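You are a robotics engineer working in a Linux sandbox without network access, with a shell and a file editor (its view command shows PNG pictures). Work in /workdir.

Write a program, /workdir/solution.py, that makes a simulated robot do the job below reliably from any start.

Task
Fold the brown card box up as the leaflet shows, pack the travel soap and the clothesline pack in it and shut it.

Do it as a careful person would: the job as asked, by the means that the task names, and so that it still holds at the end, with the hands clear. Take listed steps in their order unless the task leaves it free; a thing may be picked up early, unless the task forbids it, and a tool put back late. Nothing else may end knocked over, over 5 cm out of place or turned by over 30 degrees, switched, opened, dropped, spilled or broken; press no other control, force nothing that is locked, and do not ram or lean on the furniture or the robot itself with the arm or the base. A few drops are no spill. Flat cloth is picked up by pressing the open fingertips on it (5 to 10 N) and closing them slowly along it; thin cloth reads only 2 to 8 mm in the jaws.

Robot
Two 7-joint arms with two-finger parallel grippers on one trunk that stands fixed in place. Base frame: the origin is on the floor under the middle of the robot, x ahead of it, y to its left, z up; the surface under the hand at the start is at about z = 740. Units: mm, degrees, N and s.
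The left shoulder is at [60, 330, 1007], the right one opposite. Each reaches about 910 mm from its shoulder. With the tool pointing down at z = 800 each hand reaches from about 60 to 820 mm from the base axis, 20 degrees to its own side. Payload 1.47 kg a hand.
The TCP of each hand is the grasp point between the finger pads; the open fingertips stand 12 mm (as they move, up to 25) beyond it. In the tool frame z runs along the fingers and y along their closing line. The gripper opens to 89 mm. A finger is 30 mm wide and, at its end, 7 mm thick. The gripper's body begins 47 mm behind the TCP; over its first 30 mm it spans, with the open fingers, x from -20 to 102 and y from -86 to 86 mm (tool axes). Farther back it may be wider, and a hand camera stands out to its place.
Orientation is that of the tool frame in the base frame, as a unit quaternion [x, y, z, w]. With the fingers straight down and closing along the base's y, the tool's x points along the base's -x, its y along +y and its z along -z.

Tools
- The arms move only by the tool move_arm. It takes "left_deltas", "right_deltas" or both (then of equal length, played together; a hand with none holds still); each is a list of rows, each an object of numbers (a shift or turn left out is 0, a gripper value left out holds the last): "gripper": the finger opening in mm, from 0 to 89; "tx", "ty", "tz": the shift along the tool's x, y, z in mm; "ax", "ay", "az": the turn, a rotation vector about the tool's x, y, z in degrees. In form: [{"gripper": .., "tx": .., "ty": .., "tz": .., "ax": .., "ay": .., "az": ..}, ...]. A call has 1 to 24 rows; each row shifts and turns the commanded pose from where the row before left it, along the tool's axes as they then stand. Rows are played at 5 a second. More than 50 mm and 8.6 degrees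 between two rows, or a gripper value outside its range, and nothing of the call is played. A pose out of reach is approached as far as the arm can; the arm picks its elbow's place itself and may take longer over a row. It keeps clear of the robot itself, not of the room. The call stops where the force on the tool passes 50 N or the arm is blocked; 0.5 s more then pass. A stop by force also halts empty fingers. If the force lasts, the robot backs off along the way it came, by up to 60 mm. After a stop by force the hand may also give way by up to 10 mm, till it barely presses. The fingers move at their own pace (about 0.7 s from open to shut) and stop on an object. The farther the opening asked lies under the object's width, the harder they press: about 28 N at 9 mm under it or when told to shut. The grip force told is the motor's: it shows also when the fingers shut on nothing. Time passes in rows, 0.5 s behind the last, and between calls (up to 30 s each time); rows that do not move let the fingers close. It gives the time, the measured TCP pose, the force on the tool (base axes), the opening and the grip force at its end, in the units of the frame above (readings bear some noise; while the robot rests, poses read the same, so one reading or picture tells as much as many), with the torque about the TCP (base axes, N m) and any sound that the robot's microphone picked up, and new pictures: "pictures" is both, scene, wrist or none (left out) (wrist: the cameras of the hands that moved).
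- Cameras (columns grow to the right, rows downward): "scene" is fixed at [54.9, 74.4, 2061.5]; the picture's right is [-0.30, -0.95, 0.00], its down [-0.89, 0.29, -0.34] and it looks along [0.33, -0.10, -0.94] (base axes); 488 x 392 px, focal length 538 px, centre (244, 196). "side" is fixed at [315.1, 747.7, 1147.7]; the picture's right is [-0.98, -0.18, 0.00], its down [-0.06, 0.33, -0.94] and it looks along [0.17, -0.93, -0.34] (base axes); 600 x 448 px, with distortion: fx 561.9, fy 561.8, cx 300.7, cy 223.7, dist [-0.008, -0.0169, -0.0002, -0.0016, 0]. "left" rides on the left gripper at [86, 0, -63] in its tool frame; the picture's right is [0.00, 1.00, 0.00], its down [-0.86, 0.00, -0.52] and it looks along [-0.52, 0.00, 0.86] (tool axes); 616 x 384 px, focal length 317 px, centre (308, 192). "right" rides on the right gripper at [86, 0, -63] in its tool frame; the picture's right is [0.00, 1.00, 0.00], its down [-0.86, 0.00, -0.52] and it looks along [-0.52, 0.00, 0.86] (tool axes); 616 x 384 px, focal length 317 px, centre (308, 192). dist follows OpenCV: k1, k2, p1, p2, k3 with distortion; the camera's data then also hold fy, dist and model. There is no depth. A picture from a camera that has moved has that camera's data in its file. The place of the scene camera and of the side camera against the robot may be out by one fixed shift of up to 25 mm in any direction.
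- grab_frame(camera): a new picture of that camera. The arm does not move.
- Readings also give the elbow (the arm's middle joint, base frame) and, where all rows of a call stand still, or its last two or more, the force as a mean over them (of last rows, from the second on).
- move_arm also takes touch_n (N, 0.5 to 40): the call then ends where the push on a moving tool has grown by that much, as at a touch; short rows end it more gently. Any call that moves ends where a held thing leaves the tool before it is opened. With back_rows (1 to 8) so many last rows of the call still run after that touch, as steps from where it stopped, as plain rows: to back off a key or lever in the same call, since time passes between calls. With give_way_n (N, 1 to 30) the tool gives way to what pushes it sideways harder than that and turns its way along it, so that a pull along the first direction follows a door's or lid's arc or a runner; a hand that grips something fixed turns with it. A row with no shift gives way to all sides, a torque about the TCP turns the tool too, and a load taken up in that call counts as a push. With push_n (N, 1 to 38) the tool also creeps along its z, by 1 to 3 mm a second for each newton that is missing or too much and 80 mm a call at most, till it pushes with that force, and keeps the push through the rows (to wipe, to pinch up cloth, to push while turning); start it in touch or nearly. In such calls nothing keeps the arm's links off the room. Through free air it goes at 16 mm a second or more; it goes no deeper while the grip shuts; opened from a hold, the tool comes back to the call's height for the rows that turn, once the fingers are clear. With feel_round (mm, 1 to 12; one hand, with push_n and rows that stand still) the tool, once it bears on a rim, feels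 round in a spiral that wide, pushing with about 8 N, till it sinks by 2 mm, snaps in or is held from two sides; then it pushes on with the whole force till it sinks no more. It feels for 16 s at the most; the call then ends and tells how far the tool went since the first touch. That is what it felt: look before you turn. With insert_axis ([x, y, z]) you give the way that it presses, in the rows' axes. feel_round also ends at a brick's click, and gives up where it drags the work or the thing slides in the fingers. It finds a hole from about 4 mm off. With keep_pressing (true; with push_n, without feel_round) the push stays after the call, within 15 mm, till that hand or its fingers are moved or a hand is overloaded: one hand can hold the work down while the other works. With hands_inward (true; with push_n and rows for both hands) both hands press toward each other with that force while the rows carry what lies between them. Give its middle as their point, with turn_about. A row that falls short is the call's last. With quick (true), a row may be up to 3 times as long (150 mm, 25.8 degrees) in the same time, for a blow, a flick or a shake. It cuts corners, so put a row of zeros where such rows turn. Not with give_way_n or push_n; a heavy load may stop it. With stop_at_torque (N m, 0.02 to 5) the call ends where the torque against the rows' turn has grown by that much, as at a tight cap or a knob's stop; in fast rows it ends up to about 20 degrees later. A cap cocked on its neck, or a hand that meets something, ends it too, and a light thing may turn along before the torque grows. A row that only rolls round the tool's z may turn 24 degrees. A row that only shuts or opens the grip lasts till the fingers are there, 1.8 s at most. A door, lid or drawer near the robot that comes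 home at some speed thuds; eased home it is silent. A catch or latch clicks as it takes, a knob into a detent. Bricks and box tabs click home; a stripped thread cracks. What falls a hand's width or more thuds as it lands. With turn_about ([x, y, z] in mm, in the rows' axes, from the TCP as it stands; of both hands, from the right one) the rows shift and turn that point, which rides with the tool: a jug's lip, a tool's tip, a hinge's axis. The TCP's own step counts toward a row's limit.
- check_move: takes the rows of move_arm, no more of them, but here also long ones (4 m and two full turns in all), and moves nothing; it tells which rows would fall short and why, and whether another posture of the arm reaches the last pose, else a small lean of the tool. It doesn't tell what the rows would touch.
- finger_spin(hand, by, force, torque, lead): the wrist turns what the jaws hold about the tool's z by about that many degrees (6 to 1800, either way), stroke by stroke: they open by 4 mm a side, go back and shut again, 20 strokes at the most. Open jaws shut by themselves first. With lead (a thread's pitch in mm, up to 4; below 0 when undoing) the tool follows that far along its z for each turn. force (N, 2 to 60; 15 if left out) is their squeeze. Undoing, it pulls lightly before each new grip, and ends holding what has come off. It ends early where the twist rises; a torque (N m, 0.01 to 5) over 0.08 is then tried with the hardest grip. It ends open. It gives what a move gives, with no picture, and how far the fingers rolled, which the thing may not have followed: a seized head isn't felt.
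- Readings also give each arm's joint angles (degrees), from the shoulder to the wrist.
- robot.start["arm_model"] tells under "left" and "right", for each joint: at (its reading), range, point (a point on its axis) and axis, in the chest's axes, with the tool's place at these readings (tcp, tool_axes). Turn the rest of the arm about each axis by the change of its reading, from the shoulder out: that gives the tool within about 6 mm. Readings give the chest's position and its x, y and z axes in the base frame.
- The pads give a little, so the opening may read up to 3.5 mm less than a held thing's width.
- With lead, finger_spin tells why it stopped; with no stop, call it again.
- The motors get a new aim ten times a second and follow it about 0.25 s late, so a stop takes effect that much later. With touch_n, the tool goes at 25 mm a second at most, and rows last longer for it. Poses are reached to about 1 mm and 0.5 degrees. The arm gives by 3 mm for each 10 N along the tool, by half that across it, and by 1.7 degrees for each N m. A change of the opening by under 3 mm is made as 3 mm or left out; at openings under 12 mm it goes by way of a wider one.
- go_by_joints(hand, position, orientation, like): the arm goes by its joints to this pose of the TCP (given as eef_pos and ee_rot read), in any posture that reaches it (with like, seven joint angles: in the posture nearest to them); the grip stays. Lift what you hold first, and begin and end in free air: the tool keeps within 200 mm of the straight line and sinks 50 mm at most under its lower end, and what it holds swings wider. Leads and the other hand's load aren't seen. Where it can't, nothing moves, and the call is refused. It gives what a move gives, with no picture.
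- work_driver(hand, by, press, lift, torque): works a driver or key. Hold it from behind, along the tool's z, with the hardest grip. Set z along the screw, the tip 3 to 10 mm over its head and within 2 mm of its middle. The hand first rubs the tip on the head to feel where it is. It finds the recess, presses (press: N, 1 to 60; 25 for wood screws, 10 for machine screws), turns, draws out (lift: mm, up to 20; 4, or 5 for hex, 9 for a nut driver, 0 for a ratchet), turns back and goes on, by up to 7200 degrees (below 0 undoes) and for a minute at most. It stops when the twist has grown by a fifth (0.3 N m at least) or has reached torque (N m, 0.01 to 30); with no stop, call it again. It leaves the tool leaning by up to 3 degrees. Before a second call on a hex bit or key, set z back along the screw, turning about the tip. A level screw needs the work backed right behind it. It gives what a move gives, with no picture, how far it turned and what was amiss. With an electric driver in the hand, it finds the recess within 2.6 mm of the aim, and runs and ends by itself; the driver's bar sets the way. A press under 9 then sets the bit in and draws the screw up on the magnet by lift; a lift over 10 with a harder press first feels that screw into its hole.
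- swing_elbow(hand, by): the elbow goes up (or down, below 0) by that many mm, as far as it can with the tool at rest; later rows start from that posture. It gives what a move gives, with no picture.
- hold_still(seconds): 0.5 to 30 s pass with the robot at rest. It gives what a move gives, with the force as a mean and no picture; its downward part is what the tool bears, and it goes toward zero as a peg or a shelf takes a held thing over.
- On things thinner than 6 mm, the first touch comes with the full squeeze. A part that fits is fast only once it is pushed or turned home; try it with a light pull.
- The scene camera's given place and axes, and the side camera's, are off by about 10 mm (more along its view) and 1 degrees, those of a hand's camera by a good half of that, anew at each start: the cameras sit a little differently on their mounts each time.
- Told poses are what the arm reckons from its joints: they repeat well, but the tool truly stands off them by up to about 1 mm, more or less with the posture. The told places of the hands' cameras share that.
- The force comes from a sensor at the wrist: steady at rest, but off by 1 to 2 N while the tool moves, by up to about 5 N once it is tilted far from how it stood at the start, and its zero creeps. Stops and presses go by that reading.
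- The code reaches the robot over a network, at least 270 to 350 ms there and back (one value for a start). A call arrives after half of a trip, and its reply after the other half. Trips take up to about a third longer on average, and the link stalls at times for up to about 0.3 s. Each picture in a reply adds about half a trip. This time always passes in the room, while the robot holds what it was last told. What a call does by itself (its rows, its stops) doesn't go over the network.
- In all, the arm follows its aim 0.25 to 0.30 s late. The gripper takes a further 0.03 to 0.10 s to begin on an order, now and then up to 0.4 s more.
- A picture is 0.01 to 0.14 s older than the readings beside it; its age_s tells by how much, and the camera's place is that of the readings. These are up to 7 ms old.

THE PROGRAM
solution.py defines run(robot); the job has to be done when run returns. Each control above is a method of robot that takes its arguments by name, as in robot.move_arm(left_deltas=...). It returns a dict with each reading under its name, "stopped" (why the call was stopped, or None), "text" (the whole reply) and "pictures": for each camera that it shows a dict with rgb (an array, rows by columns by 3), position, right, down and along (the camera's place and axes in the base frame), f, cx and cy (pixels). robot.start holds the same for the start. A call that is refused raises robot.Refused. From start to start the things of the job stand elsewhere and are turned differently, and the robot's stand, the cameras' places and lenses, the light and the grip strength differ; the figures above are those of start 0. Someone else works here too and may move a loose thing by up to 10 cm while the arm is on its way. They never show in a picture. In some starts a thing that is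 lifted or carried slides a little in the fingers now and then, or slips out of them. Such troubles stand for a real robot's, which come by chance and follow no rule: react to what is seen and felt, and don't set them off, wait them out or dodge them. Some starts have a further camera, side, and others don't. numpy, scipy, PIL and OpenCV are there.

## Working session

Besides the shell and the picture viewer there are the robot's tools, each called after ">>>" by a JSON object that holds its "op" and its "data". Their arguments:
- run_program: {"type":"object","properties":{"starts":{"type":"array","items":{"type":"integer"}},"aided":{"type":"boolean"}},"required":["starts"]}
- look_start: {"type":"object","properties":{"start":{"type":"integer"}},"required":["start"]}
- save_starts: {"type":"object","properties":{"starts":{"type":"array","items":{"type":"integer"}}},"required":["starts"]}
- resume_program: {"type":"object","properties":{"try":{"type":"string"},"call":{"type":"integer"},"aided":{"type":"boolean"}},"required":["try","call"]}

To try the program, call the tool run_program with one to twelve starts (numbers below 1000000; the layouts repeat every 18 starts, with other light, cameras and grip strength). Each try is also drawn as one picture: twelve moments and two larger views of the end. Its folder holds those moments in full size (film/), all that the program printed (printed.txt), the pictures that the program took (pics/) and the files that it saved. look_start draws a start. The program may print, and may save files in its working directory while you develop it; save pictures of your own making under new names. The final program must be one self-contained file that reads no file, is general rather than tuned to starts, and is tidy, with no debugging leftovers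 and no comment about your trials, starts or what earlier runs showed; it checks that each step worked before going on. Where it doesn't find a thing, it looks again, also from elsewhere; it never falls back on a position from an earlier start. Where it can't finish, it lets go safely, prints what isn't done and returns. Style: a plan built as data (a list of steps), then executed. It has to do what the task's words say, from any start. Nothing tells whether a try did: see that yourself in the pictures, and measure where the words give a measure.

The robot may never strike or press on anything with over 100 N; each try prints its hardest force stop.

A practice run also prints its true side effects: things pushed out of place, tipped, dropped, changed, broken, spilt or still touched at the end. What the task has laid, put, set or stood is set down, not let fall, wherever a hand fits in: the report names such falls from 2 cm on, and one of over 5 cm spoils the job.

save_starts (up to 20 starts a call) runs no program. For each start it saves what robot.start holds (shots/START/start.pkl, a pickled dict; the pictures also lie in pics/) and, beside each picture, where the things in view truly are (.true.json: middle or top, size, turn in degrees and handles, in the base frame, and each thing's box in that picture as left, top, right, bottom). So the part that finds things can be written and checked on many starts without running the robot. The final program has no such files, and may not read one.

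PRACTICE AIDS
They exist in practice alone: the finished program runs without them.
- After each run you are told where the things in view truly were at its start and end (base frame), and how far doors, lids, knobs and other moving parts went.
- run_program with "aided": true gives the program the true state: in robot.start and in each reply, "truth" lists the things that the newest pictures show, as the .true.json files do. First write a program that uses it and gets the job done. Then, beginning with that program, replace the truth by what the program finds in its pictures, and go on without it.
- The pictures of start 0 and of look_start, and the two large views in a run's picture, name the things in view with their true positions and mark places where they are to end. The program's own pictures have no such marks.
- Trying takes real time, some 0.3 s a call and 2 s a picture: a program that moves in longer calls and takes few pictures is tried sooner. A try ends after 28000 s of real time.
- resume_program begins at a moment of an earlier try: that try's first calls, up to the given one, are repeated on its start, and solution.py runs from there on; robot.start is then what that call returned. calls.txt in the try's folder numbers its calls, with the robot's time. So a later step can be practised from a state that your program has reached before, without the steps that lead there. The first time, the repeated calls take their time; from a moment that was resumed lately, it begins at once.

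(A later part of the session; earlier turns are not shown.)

```bash
cd /workdir && ls -la . dev && cat dev/motion.py
```

```text
.:
total 60
drwxr-xr-x  9 agent agent  4096 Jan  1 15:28 .
drwxr-xr-x 22 root  root   4096 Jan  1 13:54 ..
drwxr-xr-x  2 agent agent  4096 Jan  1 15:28 __pycache__
drwxr-xr-x  2 agent agent  4096 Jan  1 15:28 dev
drwxr-xr-x  2 agent agent  4096 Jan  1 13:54 pics
drwxr-xr-x 15 agent agent  4096 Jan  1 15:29 runs
drwxr-xr-x 20 agent agent  4096 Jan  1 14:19 shots
-rw-r--r--  1 agent agent 17857 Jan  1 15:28 solution.py
drwxr-xr-x  3 agent agent  4096 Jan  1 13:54 start0
drwxr-xr-x  2 agent agent  4096 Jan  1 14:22 view

dev:
total 96
drwxr-xr-x 2 agent agent 4096 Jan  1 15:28 .
drwxr-xr-x 9 agent agent 4096 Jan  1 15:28 ..
-rwxr-xr-x 1 agent agent  172 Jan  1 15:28 build.sh
-rw-r--r-- 1 agent agent 1213 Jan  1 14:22 e1.py
-rw-r--r-- 1 agent agent 1587 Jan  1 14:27 e2.py
-rw-r--r-- 1 agent agent 1988 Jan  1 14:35 e3.py
-rw-r--r-- 1 agent agent 1326 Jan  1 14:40 e4.py
-rw-r--r-- 1 agent agent 1501 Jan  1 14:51 e5.py
-rw-r--r-- 1 agent agent 1448 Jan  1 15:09 e6.py
-rw-r--r-- 1 agent agent 1552 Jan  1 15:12 e7.py
-rw-r--r-- 1 agent agent 1959 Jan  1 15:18 e8.py
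-rw-r--r-- 1 agent agent 4410 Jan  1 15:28 fold.py
-rw-r--r-- 1 agent agent 3645 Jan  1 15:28 harness.py
-rwxr-xr-x 1 agent agent  113 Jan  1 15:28 last.sh
-rw-r--r-- 1 agent agent 3294 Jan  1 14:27 lib0.py
-rw-r--r-- 1 agent agent 8797 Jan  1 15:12 lib1.py
-rw-r--r-- 1 agent agent 9143 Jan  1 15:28 motion.py
-rw-r--r-- 1 agent agent  609 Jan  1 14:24 rect.py
-rw-r--r-- 1 agent agent  659 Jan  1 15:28 t1.py
import cv2
import numpy as np
from scipy.spatial.transform import Rotation

# ---------------------------------------------------------------- geometry


def vec(*a):
    return np.array(a, float)


def unit(v):
    return np.asarray(v, float) / np.linalg.norm(v)


def sin(deg):
    return np.sin(np.radians(deg))


def cos(deg):
    return np.cos(np.radians(deg))


def atan(y, x):
    return np.degrees(np.arctan2(y, x))


def wrap(deg, period=360):
    return (deg + period / 2) % period - period / 2


def turn(rotvec):
    return Rotation.from_rotvec(rotvec, degrees=True).as_matrix()


def rotvec(R):
    return Rotation.from_matrix(R).as_rotvec(degrees=True)


X, Y, Z = np.eye(3)


def aim(fingers, camera):
    """Tool axes with the fingers along one direction and the camera towards another."""
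    z = unit(fingers)
    x = unit(camera - z * (camera @ z))
    return np.column_stack([x, np.cross(z, x), z])


def lean(towards, deg):
    """Direction of fingers that point down from a hand leaning towards a side."""
    return -towards * sin(deg) - Z * cos(deg)


class Frame:
    """A place on the table: origin and turn about the vertical."""

    def __init__(self, origin, yaw):
        self.origin, self.yaw, self.axes = np.array(origin, float), float(yaw), turn(Z * yaw)

    def world(self, p):
        return self.origin + np.asarray(p, float) @ self.axes.T

    def local(self, p):
        return (np.asarray(p, float) - self.origin) @ self.axes


class Failed(Exception):
    """A step did not work."""


# ---------------------------------------------------------------- the arms

FINGER_WIDTH, TIP_THICK, FINGER_THICK = 30.0, 7.0, 13.0
CAMERA_AT, CAMERA_ALONG = vec(86, 0, -63), vec(-0.518, 0, 0.855)
ROWS_A_CALL = 24
ARM_GIVE = 0.65     # mm that a fingertip gives way for each newton


def fingertips(opening=0.0):
    """The point between the fingertips in the tool frame; the linkage moves it as the jaws open."""
    return vec(0, 0, np.sqrt(55 ** 2 - (opening / 2 - 9) ** 2) - 29.9)


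class Chain:
    """Kinematics of one arm."""

    def __init__(self, start, side):
        model = start["arm_model"][side]
        origin, axes = np.array(start["chest position"]), np.array(start["chest axes"]).T
        self.zero = np.array(model["at"])
        self.points = np.array(model["point"]) @ axes.T + origin
        self.axes = np.array([unit(a) for a in model["axis"]]) @ axes.T
        self.tcp = axes @ model["tcp"] + origin
        self.tool = turn(rotvec(axes @ np.array(model["tool_axes"]).T))

    def forward(self, q):
        R, t, points, axes = np.eye(3), np.zeros(3), [], []
        for point, axis, step in zip(self.points, self.axes, turn(self.axes * (q - self.zero)[:, None])):
            points.append(R @ point + t)
            axes.append(R @ axis)
            t, R = t + R @ (point - step @ point), R @ step
        return R @ self.tcp + t, R @ self.tool, np.array(points), np.array(axes)

    def inverse(self, p, R, q, steps=8):
        """Joints near q for a pose, drawn towards an upright elbow; the last joint may run past its stop."""
        q = np.array(q, float)
        for _ in range(steps):
            at, tool, points, axes = self.forward(q)
            J = np.vstack([np.cross(axes, at - points).T / 300, axes.T])
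            back = J.T @ np.linalg.inv(J @ J.T + 1e-3 * np.eye(6))
            dq = back @ np.r_[(p - at) / 300, np.radians(rotvec(R @ tool.T))]
            dq -= (np.eye(7) - back @ J) @ (np.radians(q) * vec(0, 0, 0.3, 0, 0.1, 0, 0))
            q += np.degrees(dq * min(1, 0.4 / max(np.abs(dq).max(), 1e-9)))
        return q


class Arm:
    """One arm. Places are those of a point on the tool, in a frame on the table."""

    def __init__(self, rig, side):
        self.rig, self.side, self.sign = rig, side, 1 if side == "left" else -1
        self.chain = Chain(rig.start, side)
        self.frame, self.point = Frame((0, 0, 0), 0), fingertips()
        self.zero = np.zeros(3)
        self.sync()

    def read(self, name):
        return np.array(self.rig.state[f"{self.side}_{name}"])

    def pose(self):
        return self.read("eef_pos"), Rotation.from_quat(self.read("ee_rot")).as_matrix()

    def sync(self):
        self.p, self.R = self.pose()

    def use(self, frame, point=None):
        self.frame, self.point = frame, fingertips() if point is None else point

    def at(self):
        p, R = self.pose()
        return self.frame.local(p + R @ self.point)

    def aimed(self):
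        return self.frame.local(self.p + self.R @ self.point)

    def axes(self):
        return self.frame.axes.T @ self.R

    def tare(self):
        self.zero = self.read("wrist_force")

    def force(self):
        """The force on the tool since the last tare."""
        return (self.read("wrist_force") - self.zero) @ self.frame.axes

    def rows(self, place, axes, grip, step, fast_turn=8.0):
        """Rows from the commanded pose to the next one; the wrist rolls the way its stop allows."""
        R0, p0 = self.R, self.p + self.R @ self.point
        R1, p1 = R0 if axes is None else self.frame.axes @ axes, self.frame.world(place)
        normal = np.cross(R0[:, 2], R1[:, 2])
        swing = normal * atan(np.linalg.norm(normal), R0[:, 2] @ R1[:, 2]) / max(np.linalg.norm(normal), 1e-9)
        rest = (turn(swing) @ R0).T @ R1
        roll = atan(rest[1, 0], rest[0, 0])

        def pose(part):
            R = turn(swing * part) @ R0 @ turn(Z * roll * part)
            return p0 + (p1 - p0) * part - R @ self.point, R

        if abs(roll) > 30:
            q = self.read("joint angles")
            for part in np.linspace(0, 1, 7)[1:]:
                q = self.chain.inverse(*pose(part), q)
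            if abs(q[6]) > 180:
                roll += 360 * np.sign(q[6]) * self.sign
        count = int(np.ceil(max(np.linalg.norm(p1 - p0) / step, np.hypot(np.linalg.norm(swing), roll) / fast_turn, 1)))
        rows = []
        for i in range(1, count + 1):
            p, R = pose(i / count)
            values = np.r_[self.R.T @ (p - self.p), rotvec(self.R.T @ R)]
            rows.append(dict(zip(("tx", "ty", "tz", "ax", "ay", "az"), map(float, values))))
            if grip is not None:
                rows[-1]["gripper"] = float(grip)
            self.p, self.R = p, R
        return rows

    def play(self, rows, **options):
        """Plays rows; tells whether a touch that was asked for ended them."""
        for i in range(0, len(rows), ROWS_A_CALL):
            reply = self.rig.do("move_arm", **{f"{self.side}_deltas": rows[i:i + ROWS_A_CALL]}, **options)
            if reply["stopped"] or "out of reach" in reply["text"]:
                short = np.linalg.norm(self.pose()[0] - self.p)
                self.sync()
                if reply["stopped"] and "as was asked" in reply["stopped"]:
                    return True
                if reply["stopped"] or short > 6:
                    raise Failed(f"the {self.side} arm fell short: {reply['stopped'] or 'out of reach'}")
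        return False

    def follow(self, way, step=40.0, grip=None, **options):
        """Goes through a list of (place, tool axes or None)."""
        return self.play([row for place, axes in way for row in self.rows(place, axes, grip, step)], **options)

    def go(self, place, axes=None, **options):
        return self.follow([(place, axes)], **options)

    def shift(self, by, **options):
        return self.go(self.aimed() + by, **options)

    def grip(self, opening):
        self.play([{"gripper": float(opening)}])

    def travel(self, place, axes, height, grip=None):
        """Goes up to a clear height, across, and down to a place."""
        self.sync()
        here, over = self.aimed(), vec(place[0], place[1], max(height, place[2]))
        if here[2] < height - 5:
            self.go(vec(here[0], here[1], height))
        self.go(over, axes, grip=grip)
        self.sync()
        self.go(place, axes)

    def settle(self, place, tries=2, within=0.8, only=(1, 1, 1)):
        """Corrects the command till the tool, loaded or not, stands at a place."""
        for _ in range(tries):
            miss = (place - self.at()) * only
            if np.linalg.norm(miss) < within:
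                break
            self.shift(miss * min(1, 10 / np.linalg.norm(miss)), step=4)

    def press(self, newtons, shift=(0, 0, 0), rows=5):
        """Presses straight down, and goes on pressing while the other hand works."""
        step = dict(zip(("tx", "ty", "tz"), map(float, self.R.T @ self.frame.axes @ shift / rows)))
        self.play([step] * rows + [{}] * 2, push_n=float(newtons), keep_pressing=True,
                  insert_axis=[float(v) for v in -self.R[2]])
        self.sync()


class Rig:
    """The robot, its latest readings and the sounds heard."""

    def __init__(self, robot):
        self.robot, self.start, self.state = robot, robot.start, robot.start
        self.left, self.right = Arm(self, "left"), Arm(self, "right")

    def do(self, call, **arguments):
        reply = getattr(self.robot, call)(**arguments)
        if "left_eef_pos" in reply:
            self.state = reply
        return reply
```

```bash
cd /workdir && cat dev/fold.py && cat dev/harness.py && cat dev/t1.py && cat dev/build.sh && cat dev/last.sh && cat dev/rect.py
```

```text
# ---------------------------------------------------------------- the box
# Box frame: origin on the table under the middle of the floor, y towards the lid, z up.

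CARD = 3.0
HALF_X, HALF_Y, WALL = 81.5, 86.5, 58.0
EAR_Y = 83.3
SPRING = 19.0       # degrees that a crease springs back
HOLD = 34.0         # newtons with which one hand holds the box down


def hold_down(arm, box, spot, side, tilt=20, camera=None, height=130):
    """Sets the shut fingers on the box's floor, the hand leaning to one side, and presses."""
    axes = aim(lean(side, tilt), side if camera is None else camera)
    corner = X * np.sign(-axes[2, 0]) * 12
    arm.use(box, fingertips() + corner)
    arm.travel(vec(*spot, 14), axes, height, grip=0)
    arm.tare()
    arm.go(vec(*spot, 0), step=4)
    arm.press(14)
    brace(arm, np.zeros(3))


def brace(arm, against):
    """Presses with the full force, and sideways against a push that is to come."""
    for _ in range(3):
        force = arm.force()
        drag = force * (1, 1, 0) * HOLD / max(force[2], 8) + against
        if force[2] > HOLD - 6 and np.linalg.norm(drag) < 2:
            return
        arm.press(HOLD, drag * 1.3 * ARM_GIVE)
        log('brace', arm)
    if arm.force()[2] < HOLD / 2:
        raise Failed("the box is not held down")


def let_go(arm, height=130):
    arm.sync()
    arm.go(arm.aimed() + Z * 12, step=4)
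    arm.sync()
    log('let go', arm)
    arm.go(arm.aimed() * (1, 1, 0) + Z * height)


def lift_edge(arm, box, hinge, out, length, camera, stages, height=130):
    """Pushes a fingertip against the edge of a flat panel, and takes the edge up along its arc by friction.

    stages: (angle, push towards the crease in newtons, lean of the hand outwards)."""
    hinge = vec(*hinge, CARD / 2)

    def axes(tilt):
        return aim(lean(out, tilt), camera)

    def ray(angle):
        return out * cos(angle) + Z * sin(angle)

    _, push, tilt = stages[0]
    arm.use(box, fingertips() + Y * np.sign(-out @ axes(0)[:, 1]) * TIP_THICK)
    foot = hinge * (1, 1, 0) + out * length
    arm.travel(foot + out * 9 + Z * 8, axes(tilt), height, grip=0)
    arm.tare()
    arm.settle(foot + out * 9 + Z * 8, tries=1)
    arm.follow([(foot + out * 7 - Z * 3, None), (foot - out * (push * ARM_GIVE + 1) - Z * 3, None)], step=4)
    log('in', arm)
    radius, angle = length - push * ARM_GIVE - 1, -4.5 / length * 57.3
    gap = (arm.at() - foot) @ out
    radius += np.clip(gap, -4, 4)
    for goal, push, tilt in stages[1:]:
        count = int(np.ceil(np.radians(goal - angle) * length / 8))
        arm.follow([(hinge + radius * ray(a), axes(tilt) if a == goal else None)
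                    for a in np.linspace(angle, goal, count + 1)[1:]])
        angle = goal
        reach = arm.at() - hinge
        felt = arm.force() @ unit(reach)
        log(f'arc {goal} N={felt:.1f} r={np.linalg.norm(reach):.1f} th={atan(reach[2], reach @ out):.0f}', arm)
        radius += np.clip((felt - push) * ARM_GIVE, -4, 4)


def fold_side(rig, box, sx):
    arm, out = rig.right, X * sx
    brace(rig.left, out * 3)
    lift_edge(arm, box, (sx * HALF_X, 38), out, WALL, Y,
              [(0, 9, -4), (14, 8, -4), (30, 6, -2), (46, 3, 0), (60, 0, 2)])
    high = 46.0
    over = 88 + SPRING
    end = vec(sx * (HALF_X + (high - CARD / 2) * cos(over) / sin(over) + CARD / 2), 38, high)
    arm.follow([(vec(sx * (HALF_X + 14), 38, high + 1), None), (end, None)], step=6)
    log('over', arm)
    arm.settle(end)
    log('over', arm)
    arm.go(vec(sx * (HALF_X + 18), 38, high), step=8)
    log('back', arm)


def fold_ear(arm, box, sx, sy):
    hinge = vec(sx * HALF_X, sy * EAR_Y, 24)

    def place(angle, gap=0.0):
        along, normal = vec(-sx * sin(angle), sy * cos(angle), 0), vec(sx * cos(angle), sy * sin(angle), 0)
        stand_off = CARD / 2 + 11 * abs(cos(angle)) + FINGER_WIDTH / 2 * abs(sin(angle))
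        return hinge + along * (44 if angle > 90 else 38) + normal * (stand_off + gap)

    arm.use(box)
    arm.travel(place(0, 16), aim(-Z, Y * sy), 90, grip=0)
    arm.tare()
    over = 93 + SPRING
    arm.follow([(place(a), None) for a in np.linspace(0, over, 10)], step=10)
    arm.settle(place(over))
    log('ear', arm)
    arm.go(place(78), step=10)
    arm.go(arm.aimed() * (1, 1, 0) + Z * 90)
    log('ear off', arm)


def park(arm, box, place, camera):
    arm.use(box)
    arm.travel(vec(*place), aim(-Z, camera), place[2])

import pickle
np.set_printoptions(precision=1, suppress=True, linewidth=220)
TRUTH = {}
SHORT = {'right side': 'R', 'left side': 'L', 'right back ear': 'rb', 'left back ear': 'lb', 'right front ear': 'rf', 'left front ear': 'lf',
         'front wall': 'F', 'wall top': 'T', 'inner wall': 'I', 'back wall': 'B', 'lid': 'D', 'right lid wing': 'rw', 'left lid wing': 'lw', 'lid flap': 'fl'}
WATCH = []
FRESH = set()
def take_truth(r):
    t = r.get('truth')
    if t:
        if isinstance(t, dict): t = t.get('things', t)
        FRESH.clear()
        for x in t:
            n = x['name'].replace('brown card box ', ''); n = SHORT.get(n, n); TRUTH[n] = x; FRESH.add(n)
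_do = Rig.do
NCALL = [0]
def do(self, call, **a):
    r = _do(self, call, **a); take_truth(r); NCALL[0] += 1
    for ln in r['text'].split('\n'):
        if not any(ln.startswith(k) for k in ('time_s', 'left_', 'right_', 'chest', 'taken', 'pictures', 'right joints', 'left joints')) and 'as was asked' not in ln:
            print('   >>', ln[:200])
    return r
Rig.do = do
def true_box():
    b = TRUTH['brown card box']; c = vec(*b['centre'][:2], 740)
    ps = [(vec(*TRUTH[n]['pivot'][:2]) - c[:2], a) for n, a in (('R', 0), ('L', 180), ('F', -90), ('B', 90)) if n in FRESH]
    return Frame(c, b['yaw'])
def angles():
    b = TRUTH.get('brown card box')
    if not b: return ''
    return ' '.join(f"{n}{'=' if n in FRESH else '~'}{TRUTH[n]['now']:.0f}" for n in WATCH if n in TRUTH) + f" box {b['centre'][0]:.0f},{b['centre'][1]:.0f},{b['yaw']:.0f}" + (f" tilt {b['tilt']}" if b['tilt'] else '')
def log(tag, arm=None):
    if arm is None: print(tag, angles())
    else: print(tag, arm.side[0], 'at', arm.at(), 'd', arm.aimed() - arm.at(), 'F', arm.force(), angles())
def watch(*n): WATCH[:] = n
def begin(robot):
    if 'arm_model' not in robot.start: robot.start.update(MODEL)
    take_truth(robot.start)
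    return Rig(robot)
def mark(rig, tag):
    print('##', tag, 'call', NCALL[0], 'qL', rig.left.read('joint angles').round(), 'qR', rig.right.read('joint angles').round())
MODEL = {'arm_model': {'left': {'at': [27.33, -6.13, 2.08, 111.83, 0.2, 74.25, -150.71], 'range': [[-175.0, 175.0], [-116.0, 118.0], [-175.0, 175.0], [-3.0, 181.0], [-175.0, 175.0], [-95.0, 178.0], [-175.0, 175.0]], 'point': [[60.0, 330.0, 0.0], [60.0, 330.0, 0.0], [32.2, 344.4, 291.3], [77.7, 318.7, 296.9], [383.2, 146.6, 278.8], [383.2, 146.6, 278.8], [449.6, 109.4, 181.9]], 'axis': [[0.0, 0.0, -1.0], [0.4591, 0.8884, 0.0], [0.0948, -0.049, -0.9943], [0.4909, 0.8712, 0.0039], [-0.8392, 0.4717, 0.2707], [0.4901, 0.8717, 0.0005], [-0.0008, -0.0001, 1.0]], 'slides': [False, False, False, False, False, False, False], 'tcp': [449.7, 109.4, 32.1], 'tool_axes': [[-1.0, 0.001, -0.0008], [0.001, 1.0, 0.0001], [0.0008, 0.0001, -1.0]]}, 'right': {'at': [81.63, -27.59, -49.72, 124.11, -21.36, 75.61, -139.17], 'range': [[-175.0, 175.0], [-116.0, 118.0], [-175.0, 175.0], [-3.0, 181.0], [-175.0, 175.0], [-95.0, 178.0], [-175.0, 175.0]], 'point': [[60.0, -330.0, 0.0], [60.0, -330.0, 0.0], [40.2, -464.3, 259.7], [84.2, -440.3, 275.4], [367.0, -232.7, 260.0], [367.0, -232.7, 260.0], [424.4, -182.9, 162.9]], 'axis': [[0.0, 0.0, 1.0], [-0.9893, 0.1456, 0.0], [-0.0674, -0.4583, 0.8863], [-0.5411, 0.7631, 0.3534], [0.7319, 0.6343, -0.2491], [-0.6548, 0.7558, 0.0007], [-0.0009, 0.0001, -1.0]], 'slides': [False, False, False, False, False, False, False], 'tcp': [424.2, -182.9, 13.1], 'tool_axes': [[-1.0, -0.0013, 0.0009], [-0.0013, 1.0, 0.0001], [-0.0009, 0.0001, -1.0]]}}, 'chest position': [-0.1, -0.1, 1007.2], 'chest axes': [[1.0, -0.0004, 0.0], [0.0004, 1.0, 0.0], [0.0, 0.0, 1.0]]}
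def run(robot):
    rig = begin(robot); L, R = rig.left, rig.right
    box = true_box()
    park(R, box, (60, 200, 200), Y)
    rig.do('grab_frame', camera='scene')
    hold_down(L, box, (0, -40), -Y)
    watch('R', 'L')
    fold_side(rig, box, 1); mark(rig, 'side1')
    fold_side(rig, true_box(), -1); mark(rig, 'side2')
    watch('R', 'L', 'rb', 'lb', 'rf', 'lf')
    fold_ear(R, true_box(), -1, 1)
    fold_ear(R, true_box(), 1, 1)
    let_go(L)
    park(L, box, (0, -160, 150), -Y)
    rig.do('grab_frame', camera='scene')
    hold_down(R, true_box(), (0, 25), Y)
    fold_ear(L, true_box(), -1, -1)
    fold_ear(L, true_box(), 1, -1); mark(rig, 'ears')
#!/bin/bash
cd /workdir; cat dev/motion.py $( [ -f dev/vision.py ] && echo dev/vision.py ) dev/fold.py dev/harness.py "$@" > solution.py; python3 -m py_compile solution.py
#!/bin/bash
cd /workdir; d=$(ls -d runs/* | tail -1); echo $d; cut -c1-${2:-170} $d/printed.txt | head -${1:-40}
import numpy as np, cv2, pickle, sys
sys.path.insert(0,'dev')
from lib0 import *
def project(p, X):
    d = X - p['position']
    z = d@p['along']
    return np.stack([p['cx']+p['f']*(d@p['right'])/z, p['cy']+p['f']*(d@p['down'])/z], -1)
def rectify(p, c, B, xr, yr, s, z=743):
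    xs = np.arange(xr[0], xr[1], 1/s); ys = np.arange(yr[0], yr[1], 1/s)
    X, Y = np.meshgrid(xs, ys, indexing='ij')
    P = V(c[0], c[1], z) + X[..., None]*B[:, 0] + Y[..., None]*B[:, 1]
    uv = project(p, P).astype(np.float32)-0.5
    return cv2.remap(p['rgb'][:, :, ::-1].copy(), uv[..., 0], uv[..., 1], cv2.INTER_CUBIC), uv
```

```bash
cd /workdir && ls start0/pics runs runs/014_start14 runs/014_start14/* | head -100; cat shots/0/pics/*scene*.true.json | head -c 5000
```

```text
runs/014_start14/calls.txt
runs/014_start14/film.png
runs/014_start14/printed.txt
runs/014_start14/solution.py

runs:
002_start12
003_start10
004_start1
005_start1
006_start1
007_start1
008_start14
009_start14
010_start14
011_start14
012_start14
013_start14
014_start14

runs/014_start14:
calls.txt
film
film.png
pics
printed.txt
solution.py

runs/014_start14/film:
00_0s.png
01_10s.png
02_22s.png
03_34s.png
04_46s.png
05_58s.png
06_75s.png
07_86s.png
08_96s.png
09_108s.png
10_122s.png
11_134s.png

runs/014_start14/pics:
000_left.json
000_left.png
000_right.json
000_right.png
000_scene.json
000_scene.png
000_side.json
000_side.png
005_scene.json
005_scene.png
067_scene.json
067_scene.png

start0/pics:
000_left.json
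000_left.png
000_right.json
000_right.png
000_scene.json
000_scene.png
000_side.json
000_side.png
{"time_s": 0.0, "things": [{"name": "brown card box", "centre": [532.0, -72.0, 741.0], "size": [163.0, 173.0, 3.0], "yaw": 149.0, "tilt": 0, "foot_top_z": [740.0, 743.0], "box": [207, 163, 283, 235]}, {"name": "travel soap", "centre": [462.0, 233.0, 753.0], "size": [80.0, 50.0, 17.0], "yaw": -93.0, "tilt": 0, "foot_top_z": [745.0, 762.0], "box": [120, 243, 156, 271]}, {"name": "brown card box inside", "top": [531.0, -74.0, 743.0], "size": [136.0, 136.0], "yaw": 149.0}, {"name": "clothesline pack", "centre": [552.0, 228.0, 753.0], "size": [90.0, 45.0, 17.0], "yaw": -93.0, "tilt": 0, "foot_top_z": [745.0, 762.0], "box": [128, 210, 149, 222]}, {"name": "brown card box back wall", "centre": [472.0, -171.0, 741.0], "moves": "turns", "axis": [-0.86, 0.52, 0.0], "pivot": [487.0, -146.0, 741.0], "now": -0.0, "shut_open": [90.0, 0.0], "box": [273, 178, 308, 240]}, {"name": "brown card box right side", "centre": [437.0, -15.0, 741.0], "moves": "turns", "axis": [0.52, 0.86, 0.0], "pivot": [462.0, -30.0, 741.0], "now": -0.0, "shut_open": [90.0, 0.0], "box": [202, 220, 272, 256]}, {"name": "brown card box right back ear", "centre": [379.0, -111.0, 741.0], "handles": [[371.0, -133.0, 741.0]], "moves": "turns", "axis": [-0.86, 0.52, 0.0], "pivot": [393.0, -86.0, 741.0], "now": 0.0, "shut_open": [90.0, 0.0], "box": [267, 236, 295, 259]}, {"name": "brown card box left side", "centre": [626.0, -130.0, 741.0], "moves": "turns", "axis": [-0.52, -0.86, 0.0], "pivot": [601.0, -115.0, 741.0], "now": -0.0, "shut_open": [90.0, 0.0], "box": [224, 144, 289, 175]}, {"name": "brown card box left back ear", "centre": [568.0, -226.0, 741.0], "handles": [[546.0, -239.0, 741.0]], "moves": "turns", "axis": [-0.86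, 0.52, 0.0], "pivot": [584.0, -201.0, 741.0], "now": 0.0, "shut_open": [90.0, 0.0], "box": [286, 158, 311, 180]}, {"name": "blue goods tray", "centre": [507.0, 231.0, 746.0], "size": [130.0, 190.0, 12.0], "yaw": -93.0, "tilt": 0, "foot_top_z": [740.0, 752.0], "box": [112, 200, 168, 281]}, {"name": "brown card box front wall", "centre": [592.0, 27.0, 741.0], "moves": "turns", "axis": [0.86, -0.52, 0.0], "pivot": [576.0, 2.0, 741.0], "now": -0.0, "shut_open": [90.0, 0.0], "box": [184, 158, 222, 220]}, {"name": "brown card box lid", "centre": [414.0, -266.0, 741.0], "moves": "turns", "axis": [-0.86, 0.52, 0.0], "pivot": [457.0, -196.0, 741.0], "now": 0.0, "shut_open": [90.0, 0.0], "box": [296, 183, 370, 253]}, {"name": "brown card box right front ear", "centre": [495.0, 81.0, 741.0], "handles": [[511.0, 98.0, 741.0]], "moves": "turns", "axis": [0.86, -0.52, 0.0], "pivot": [479.0, 56.0, 741.0], "now": -0.0, "shut_open": [90.0, 0.0], "box": [180, 216, 207, 240]}, {"name": "brown card box wall top", "centre": [608.0, 54.0, 741.0], "moves": "turns", "axis": [0.86, -0.52, 0.0], "pivot": [606.0, 51.0, 741.0], "now": -0.0, "shut_open": [90.0, 0.0], "box": [183, 159, 201, 214]}, {"name": "brown card box left front ear", "centre": [684.0, -33.0, 741.0], "handles": [[686.0, -8.0, 741.0]], "moves": "turns", "axis": [0.86, -0.52, 0.0], "pivot": [670.0, -59.0, 741.0], "now": -0.0, "shut_open": [90.0, 0.0], "box": [202, 141, 229, 162]}, {"name": "brown card box right lid wing", "centre": [327.0, -217.0, 741.0], "handles": [[303.0, -219.0, 741.0]], "moves": "turns", "axis": [0.52, 0.86, 0.0], "pivot": [348.0, -226.0, 741.0], "now": 0.0, "shut_open": [90.0, 0.0], "box": [298, 239, 358, 270]}]}
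```

View /workdir/start0/pics/000_scene.png

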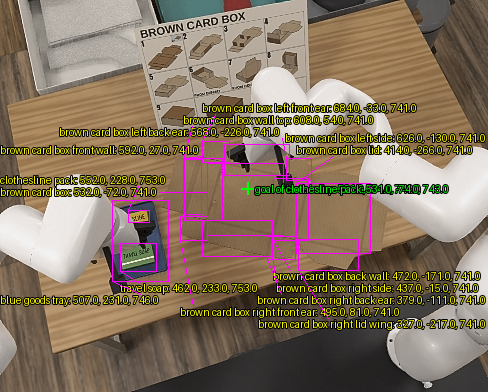

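View /workdir/start0/pics/000_side.png

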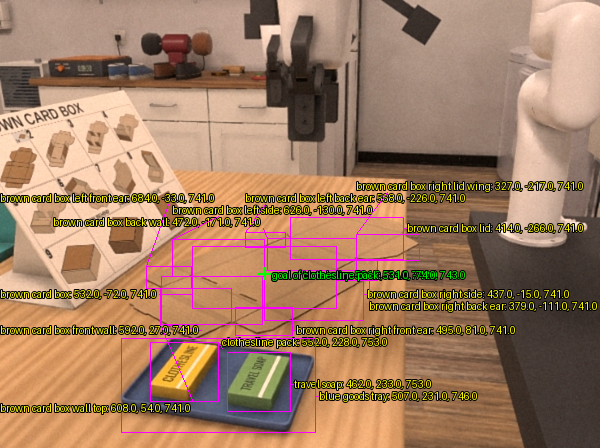

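```bash
cd /workdir && ls view; dev/last.sh 60 200; cat runs/014_start14/calls.txt | head -30
```

```text
a.png
b.png
scenes0.png
scenes1.png
runs/014_start14
brace l at [ -1.4 -38.3   3.6] d [0. 0. 0.] F [-1.9  2.8 32.8]  box 524,-154,172
brace l at [ -1.4 -38.2   3.6] d [0. 0. 0.] F [ 3.1 -1.5 34.2]  box 524,-154,172
brace l at [ -1.4 -38.2   3.6] d [0. 0. 0.] F [-1.5  1.1 33.2]  box 524,-154,172
in r at [137.3  36.8  -1. ] d [-4.7  1.2 -2. ] F [10.8 -0.2  8.9] R=-0 L=0 box 524,-154,172
arc 14 N=8.1 r=54.2 th=9 r at [135.   37.8  10.4] d [-6.   0.2  3. ] F [ 8.5 -2.4 -1.8] R=12 L=0 box 525,-154,172
arc 30 N=8.3 r=53.3 th=24 r at [130.3  38.1  22.8] d [-6.4 -0.1  3.2] F [ 9.4 -0.5 -0.7] R=24 L=0 box 525,-154,172
arc 46 N=-0.3 r=50.9 th=47 r at [116.4  36.8  38.4] d [ 0.2  1.2 -0.6] F [-0.1 -0.1 -0.3] R=10 L=0 box 525,-154,172
arc 60 N=-0.0 r=49.1 th=60 r at [105.8  37.   44.1] d [-0.1  1.  -0.7] F [ 0.1 -0.5 -0.1] R=10 L=0 box 525,-154,172
over r at [69.1 37.9 45.7] d [0.3 0.1 0.3] F [ 0.5 -0.1 -0.3] R=10 L=0 box 525,-154,172
over r at [69.1 37.9 45.7] d [0.3 0.1 0.3] F [ 0.5 -0.1 -0.3] R=10 L=0 box 525,-154,172
back r at [98.8 37.2 46. ] d [ 0.7  0.8 -0. ] F [ 0.1 -0.4 -0.5] R=10 L=0 box 525,-154,172
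## side1 call 21 qL [45. 42. -6. 95. 37. 35. 94.] qR [ 29.  -0.  -4. 148.  -2.  31. 124.]
brace l at [ -2.  -38.4   3.5] d [0. 0. 0.] F [ 4.9 -1.8 34.7] R=10 L=0 box 525,-154,172
brace l at [ -2.  -38.4   3.5] d [0. 0. 0.] F [ 1.9  1.  34.4] R=10 L=0 box 525,-154,172
in r at [-138.2   38.2   -0.5] d [ 5.5 -0.2 -2.5] F [-9.  -0.5 -0.1] R=10 L=1 box 525,-154,172
arc 14 N=8.3 r=54.6 th=14 r at [-134.5   39.    14.7] d [ 4.6 -1.  -1.2] F [-8.9 -0.6 -1.4] R=10 L=16 box 524,-154,172
arc 30 N=6.2 r=54.3 th=29 r at [-128.9   39.4   28. ] d [ 4.1 -1.4 -1.5] F [-7.  -0.2  0.1] R=10 L=30 box 524,-154,172
arc 46 N=-0.4 r=50.3 th=46 r at [-116.3   38.2   37.8] d [ 0.  -0.2 -0.2] F [ 0.5  0.6 -0.1] R=10 L=9 box 524,-154,172
arc 60 N=-0.7 r=47.7 th=59 r at [-105.7   37.9   42.5] d [0.3 0.1 0.5] F [ 0.5  0.1 -0.5] R=10 L=9 box 524,-154,172
over r at [-70.1  38.3  46. ] d [ 0.7 -0.3 -0. ] F [0.6 0.1 0.4] R=10 L=9 box 524,-154,172
over r at [-70.1  38.3  46. ] d [ 0.7 -0.3 -0. ] F [0.6 0.1 0.4] R=10 L=9 box 524,-154,172
back r at [-99.8  38.5  45.9] d [ 0.3 -0.5  0.1] F [ 0.2  0.5 -0.3] R=10 L=9 box 524,-154,172
## side2 call 34 qL [45. 42. -6. 95. 37. 36. 94.] qR [ 21.  33. -10.  99.   8.  51. 105.]
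ear r at [-33.4  85.6  23.6] d [-0.  -0.7  0.4] F [ 0.   0.6 -0.6] R=10 L=9 rb=0 lb=0 rf=0 lf=0 box 524,-154,172
ear off r at [-47.8 109.4  89.8] d [-0.3 -0.2  0.2] F [ 0.6  0.7 -0.2] R=10 L=9 rb=0 lb=0 rf=0 lf=0 box 524,-154,172
ear r at [33.3 84.3 24.1] d [ 0.1  0.6 -0.1] F [-0.1 -0.3  0.5] R=10 L=9 rb=0 lb=0 rf=0 lf=0 box 524,-154,172
ear off r at [ 48.3 108.7  90.1] d [-0.1  0.6 -0.1] F [-0.5  0.1  0.5] R=10 L=9 rb=0 lb=0 rf=0 lf=0 box 525,-154,172
let go l at [  0.1 -40.1   3.6] d [0. 0. 0.] F [-5.2  4.8 17.2] R=10 L=9 rb=0 lb=0 rf=0 lf=0 box 523,-153,172
brace r at [-0.3 23.8  2.2] d [0. 0. 0.] F [-0.5 -1.1 34.5] R=10 L=9 rb=0 lb=0 rf=0 lf=0 box 521,-148,172
ear l at [-33.4 -84.3  23.6] d [-0.  -0.6  0.4] F [ 0.2 -0.1  0.4] R=10 L=9 rb=0 lb=0 rf=0 lf=0 box 521,-148,172
ear off l at [ -47.9 -108.7   89.5] d [-0.3 -0.6  0.5] F [-0.1 -0.7 -0.5] R=10 L=9 rb=0 lb=0 rf=0 lf=0 box 521,-148,172
ear l at [ 33.9 -85.   23.5] d [ 1.  -0.1  0.3] F [-0.3 -0.2 -0.2] R=10 L=9 rb=0 lb=0 rf=0 lf=0 box 521,-148,172
ear off l at [  47.4 -109.4   90.3] d [ 0.8  0.2 -0.3] F [-0.3 -0.5  0. ] R=10 L=9 rb=0 lb=0 rf=0 lf=0 box 521,-148,172
## ears call 68 qL [ 56.  26. -18. 103.  10.  52. 116.] qR [ 21.  20.  -5. 131.  48.  27.  72.]
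1 5.5 s move_arm
2 8.5 s move_arm
3 9.6 s move_arm
4 10.0 s grab_frame
5 15.9 s move_arm
6 18.5 s move_arm
7 20.1 s move_arm
8 21.7 s move_arm
9 24.0 s move_arm
10 26.3 s move_arm
11 28.5 s move_arm
12 30.7 s move_arm
13 33.5 s move_arm
14 36.0 s move_arm
15 38.2 s move_arm
16 39.7 s move_arm
17 41.2 s move_arm
18 42.8 s move_arm
19 44.1 s move_arm
20 46.4 s move_arm
21 48.2 s move_arm
22 50.5 s move_arm
23 52.8 s move_arm
24 54.3 s move_arm
25 56.5 s move_arm
26 58.3 s move_arm
27 59.3 s move_arm
28 61.5 s move_arm
29 63.0 s move_arm
30 64.4 s move_arm
```

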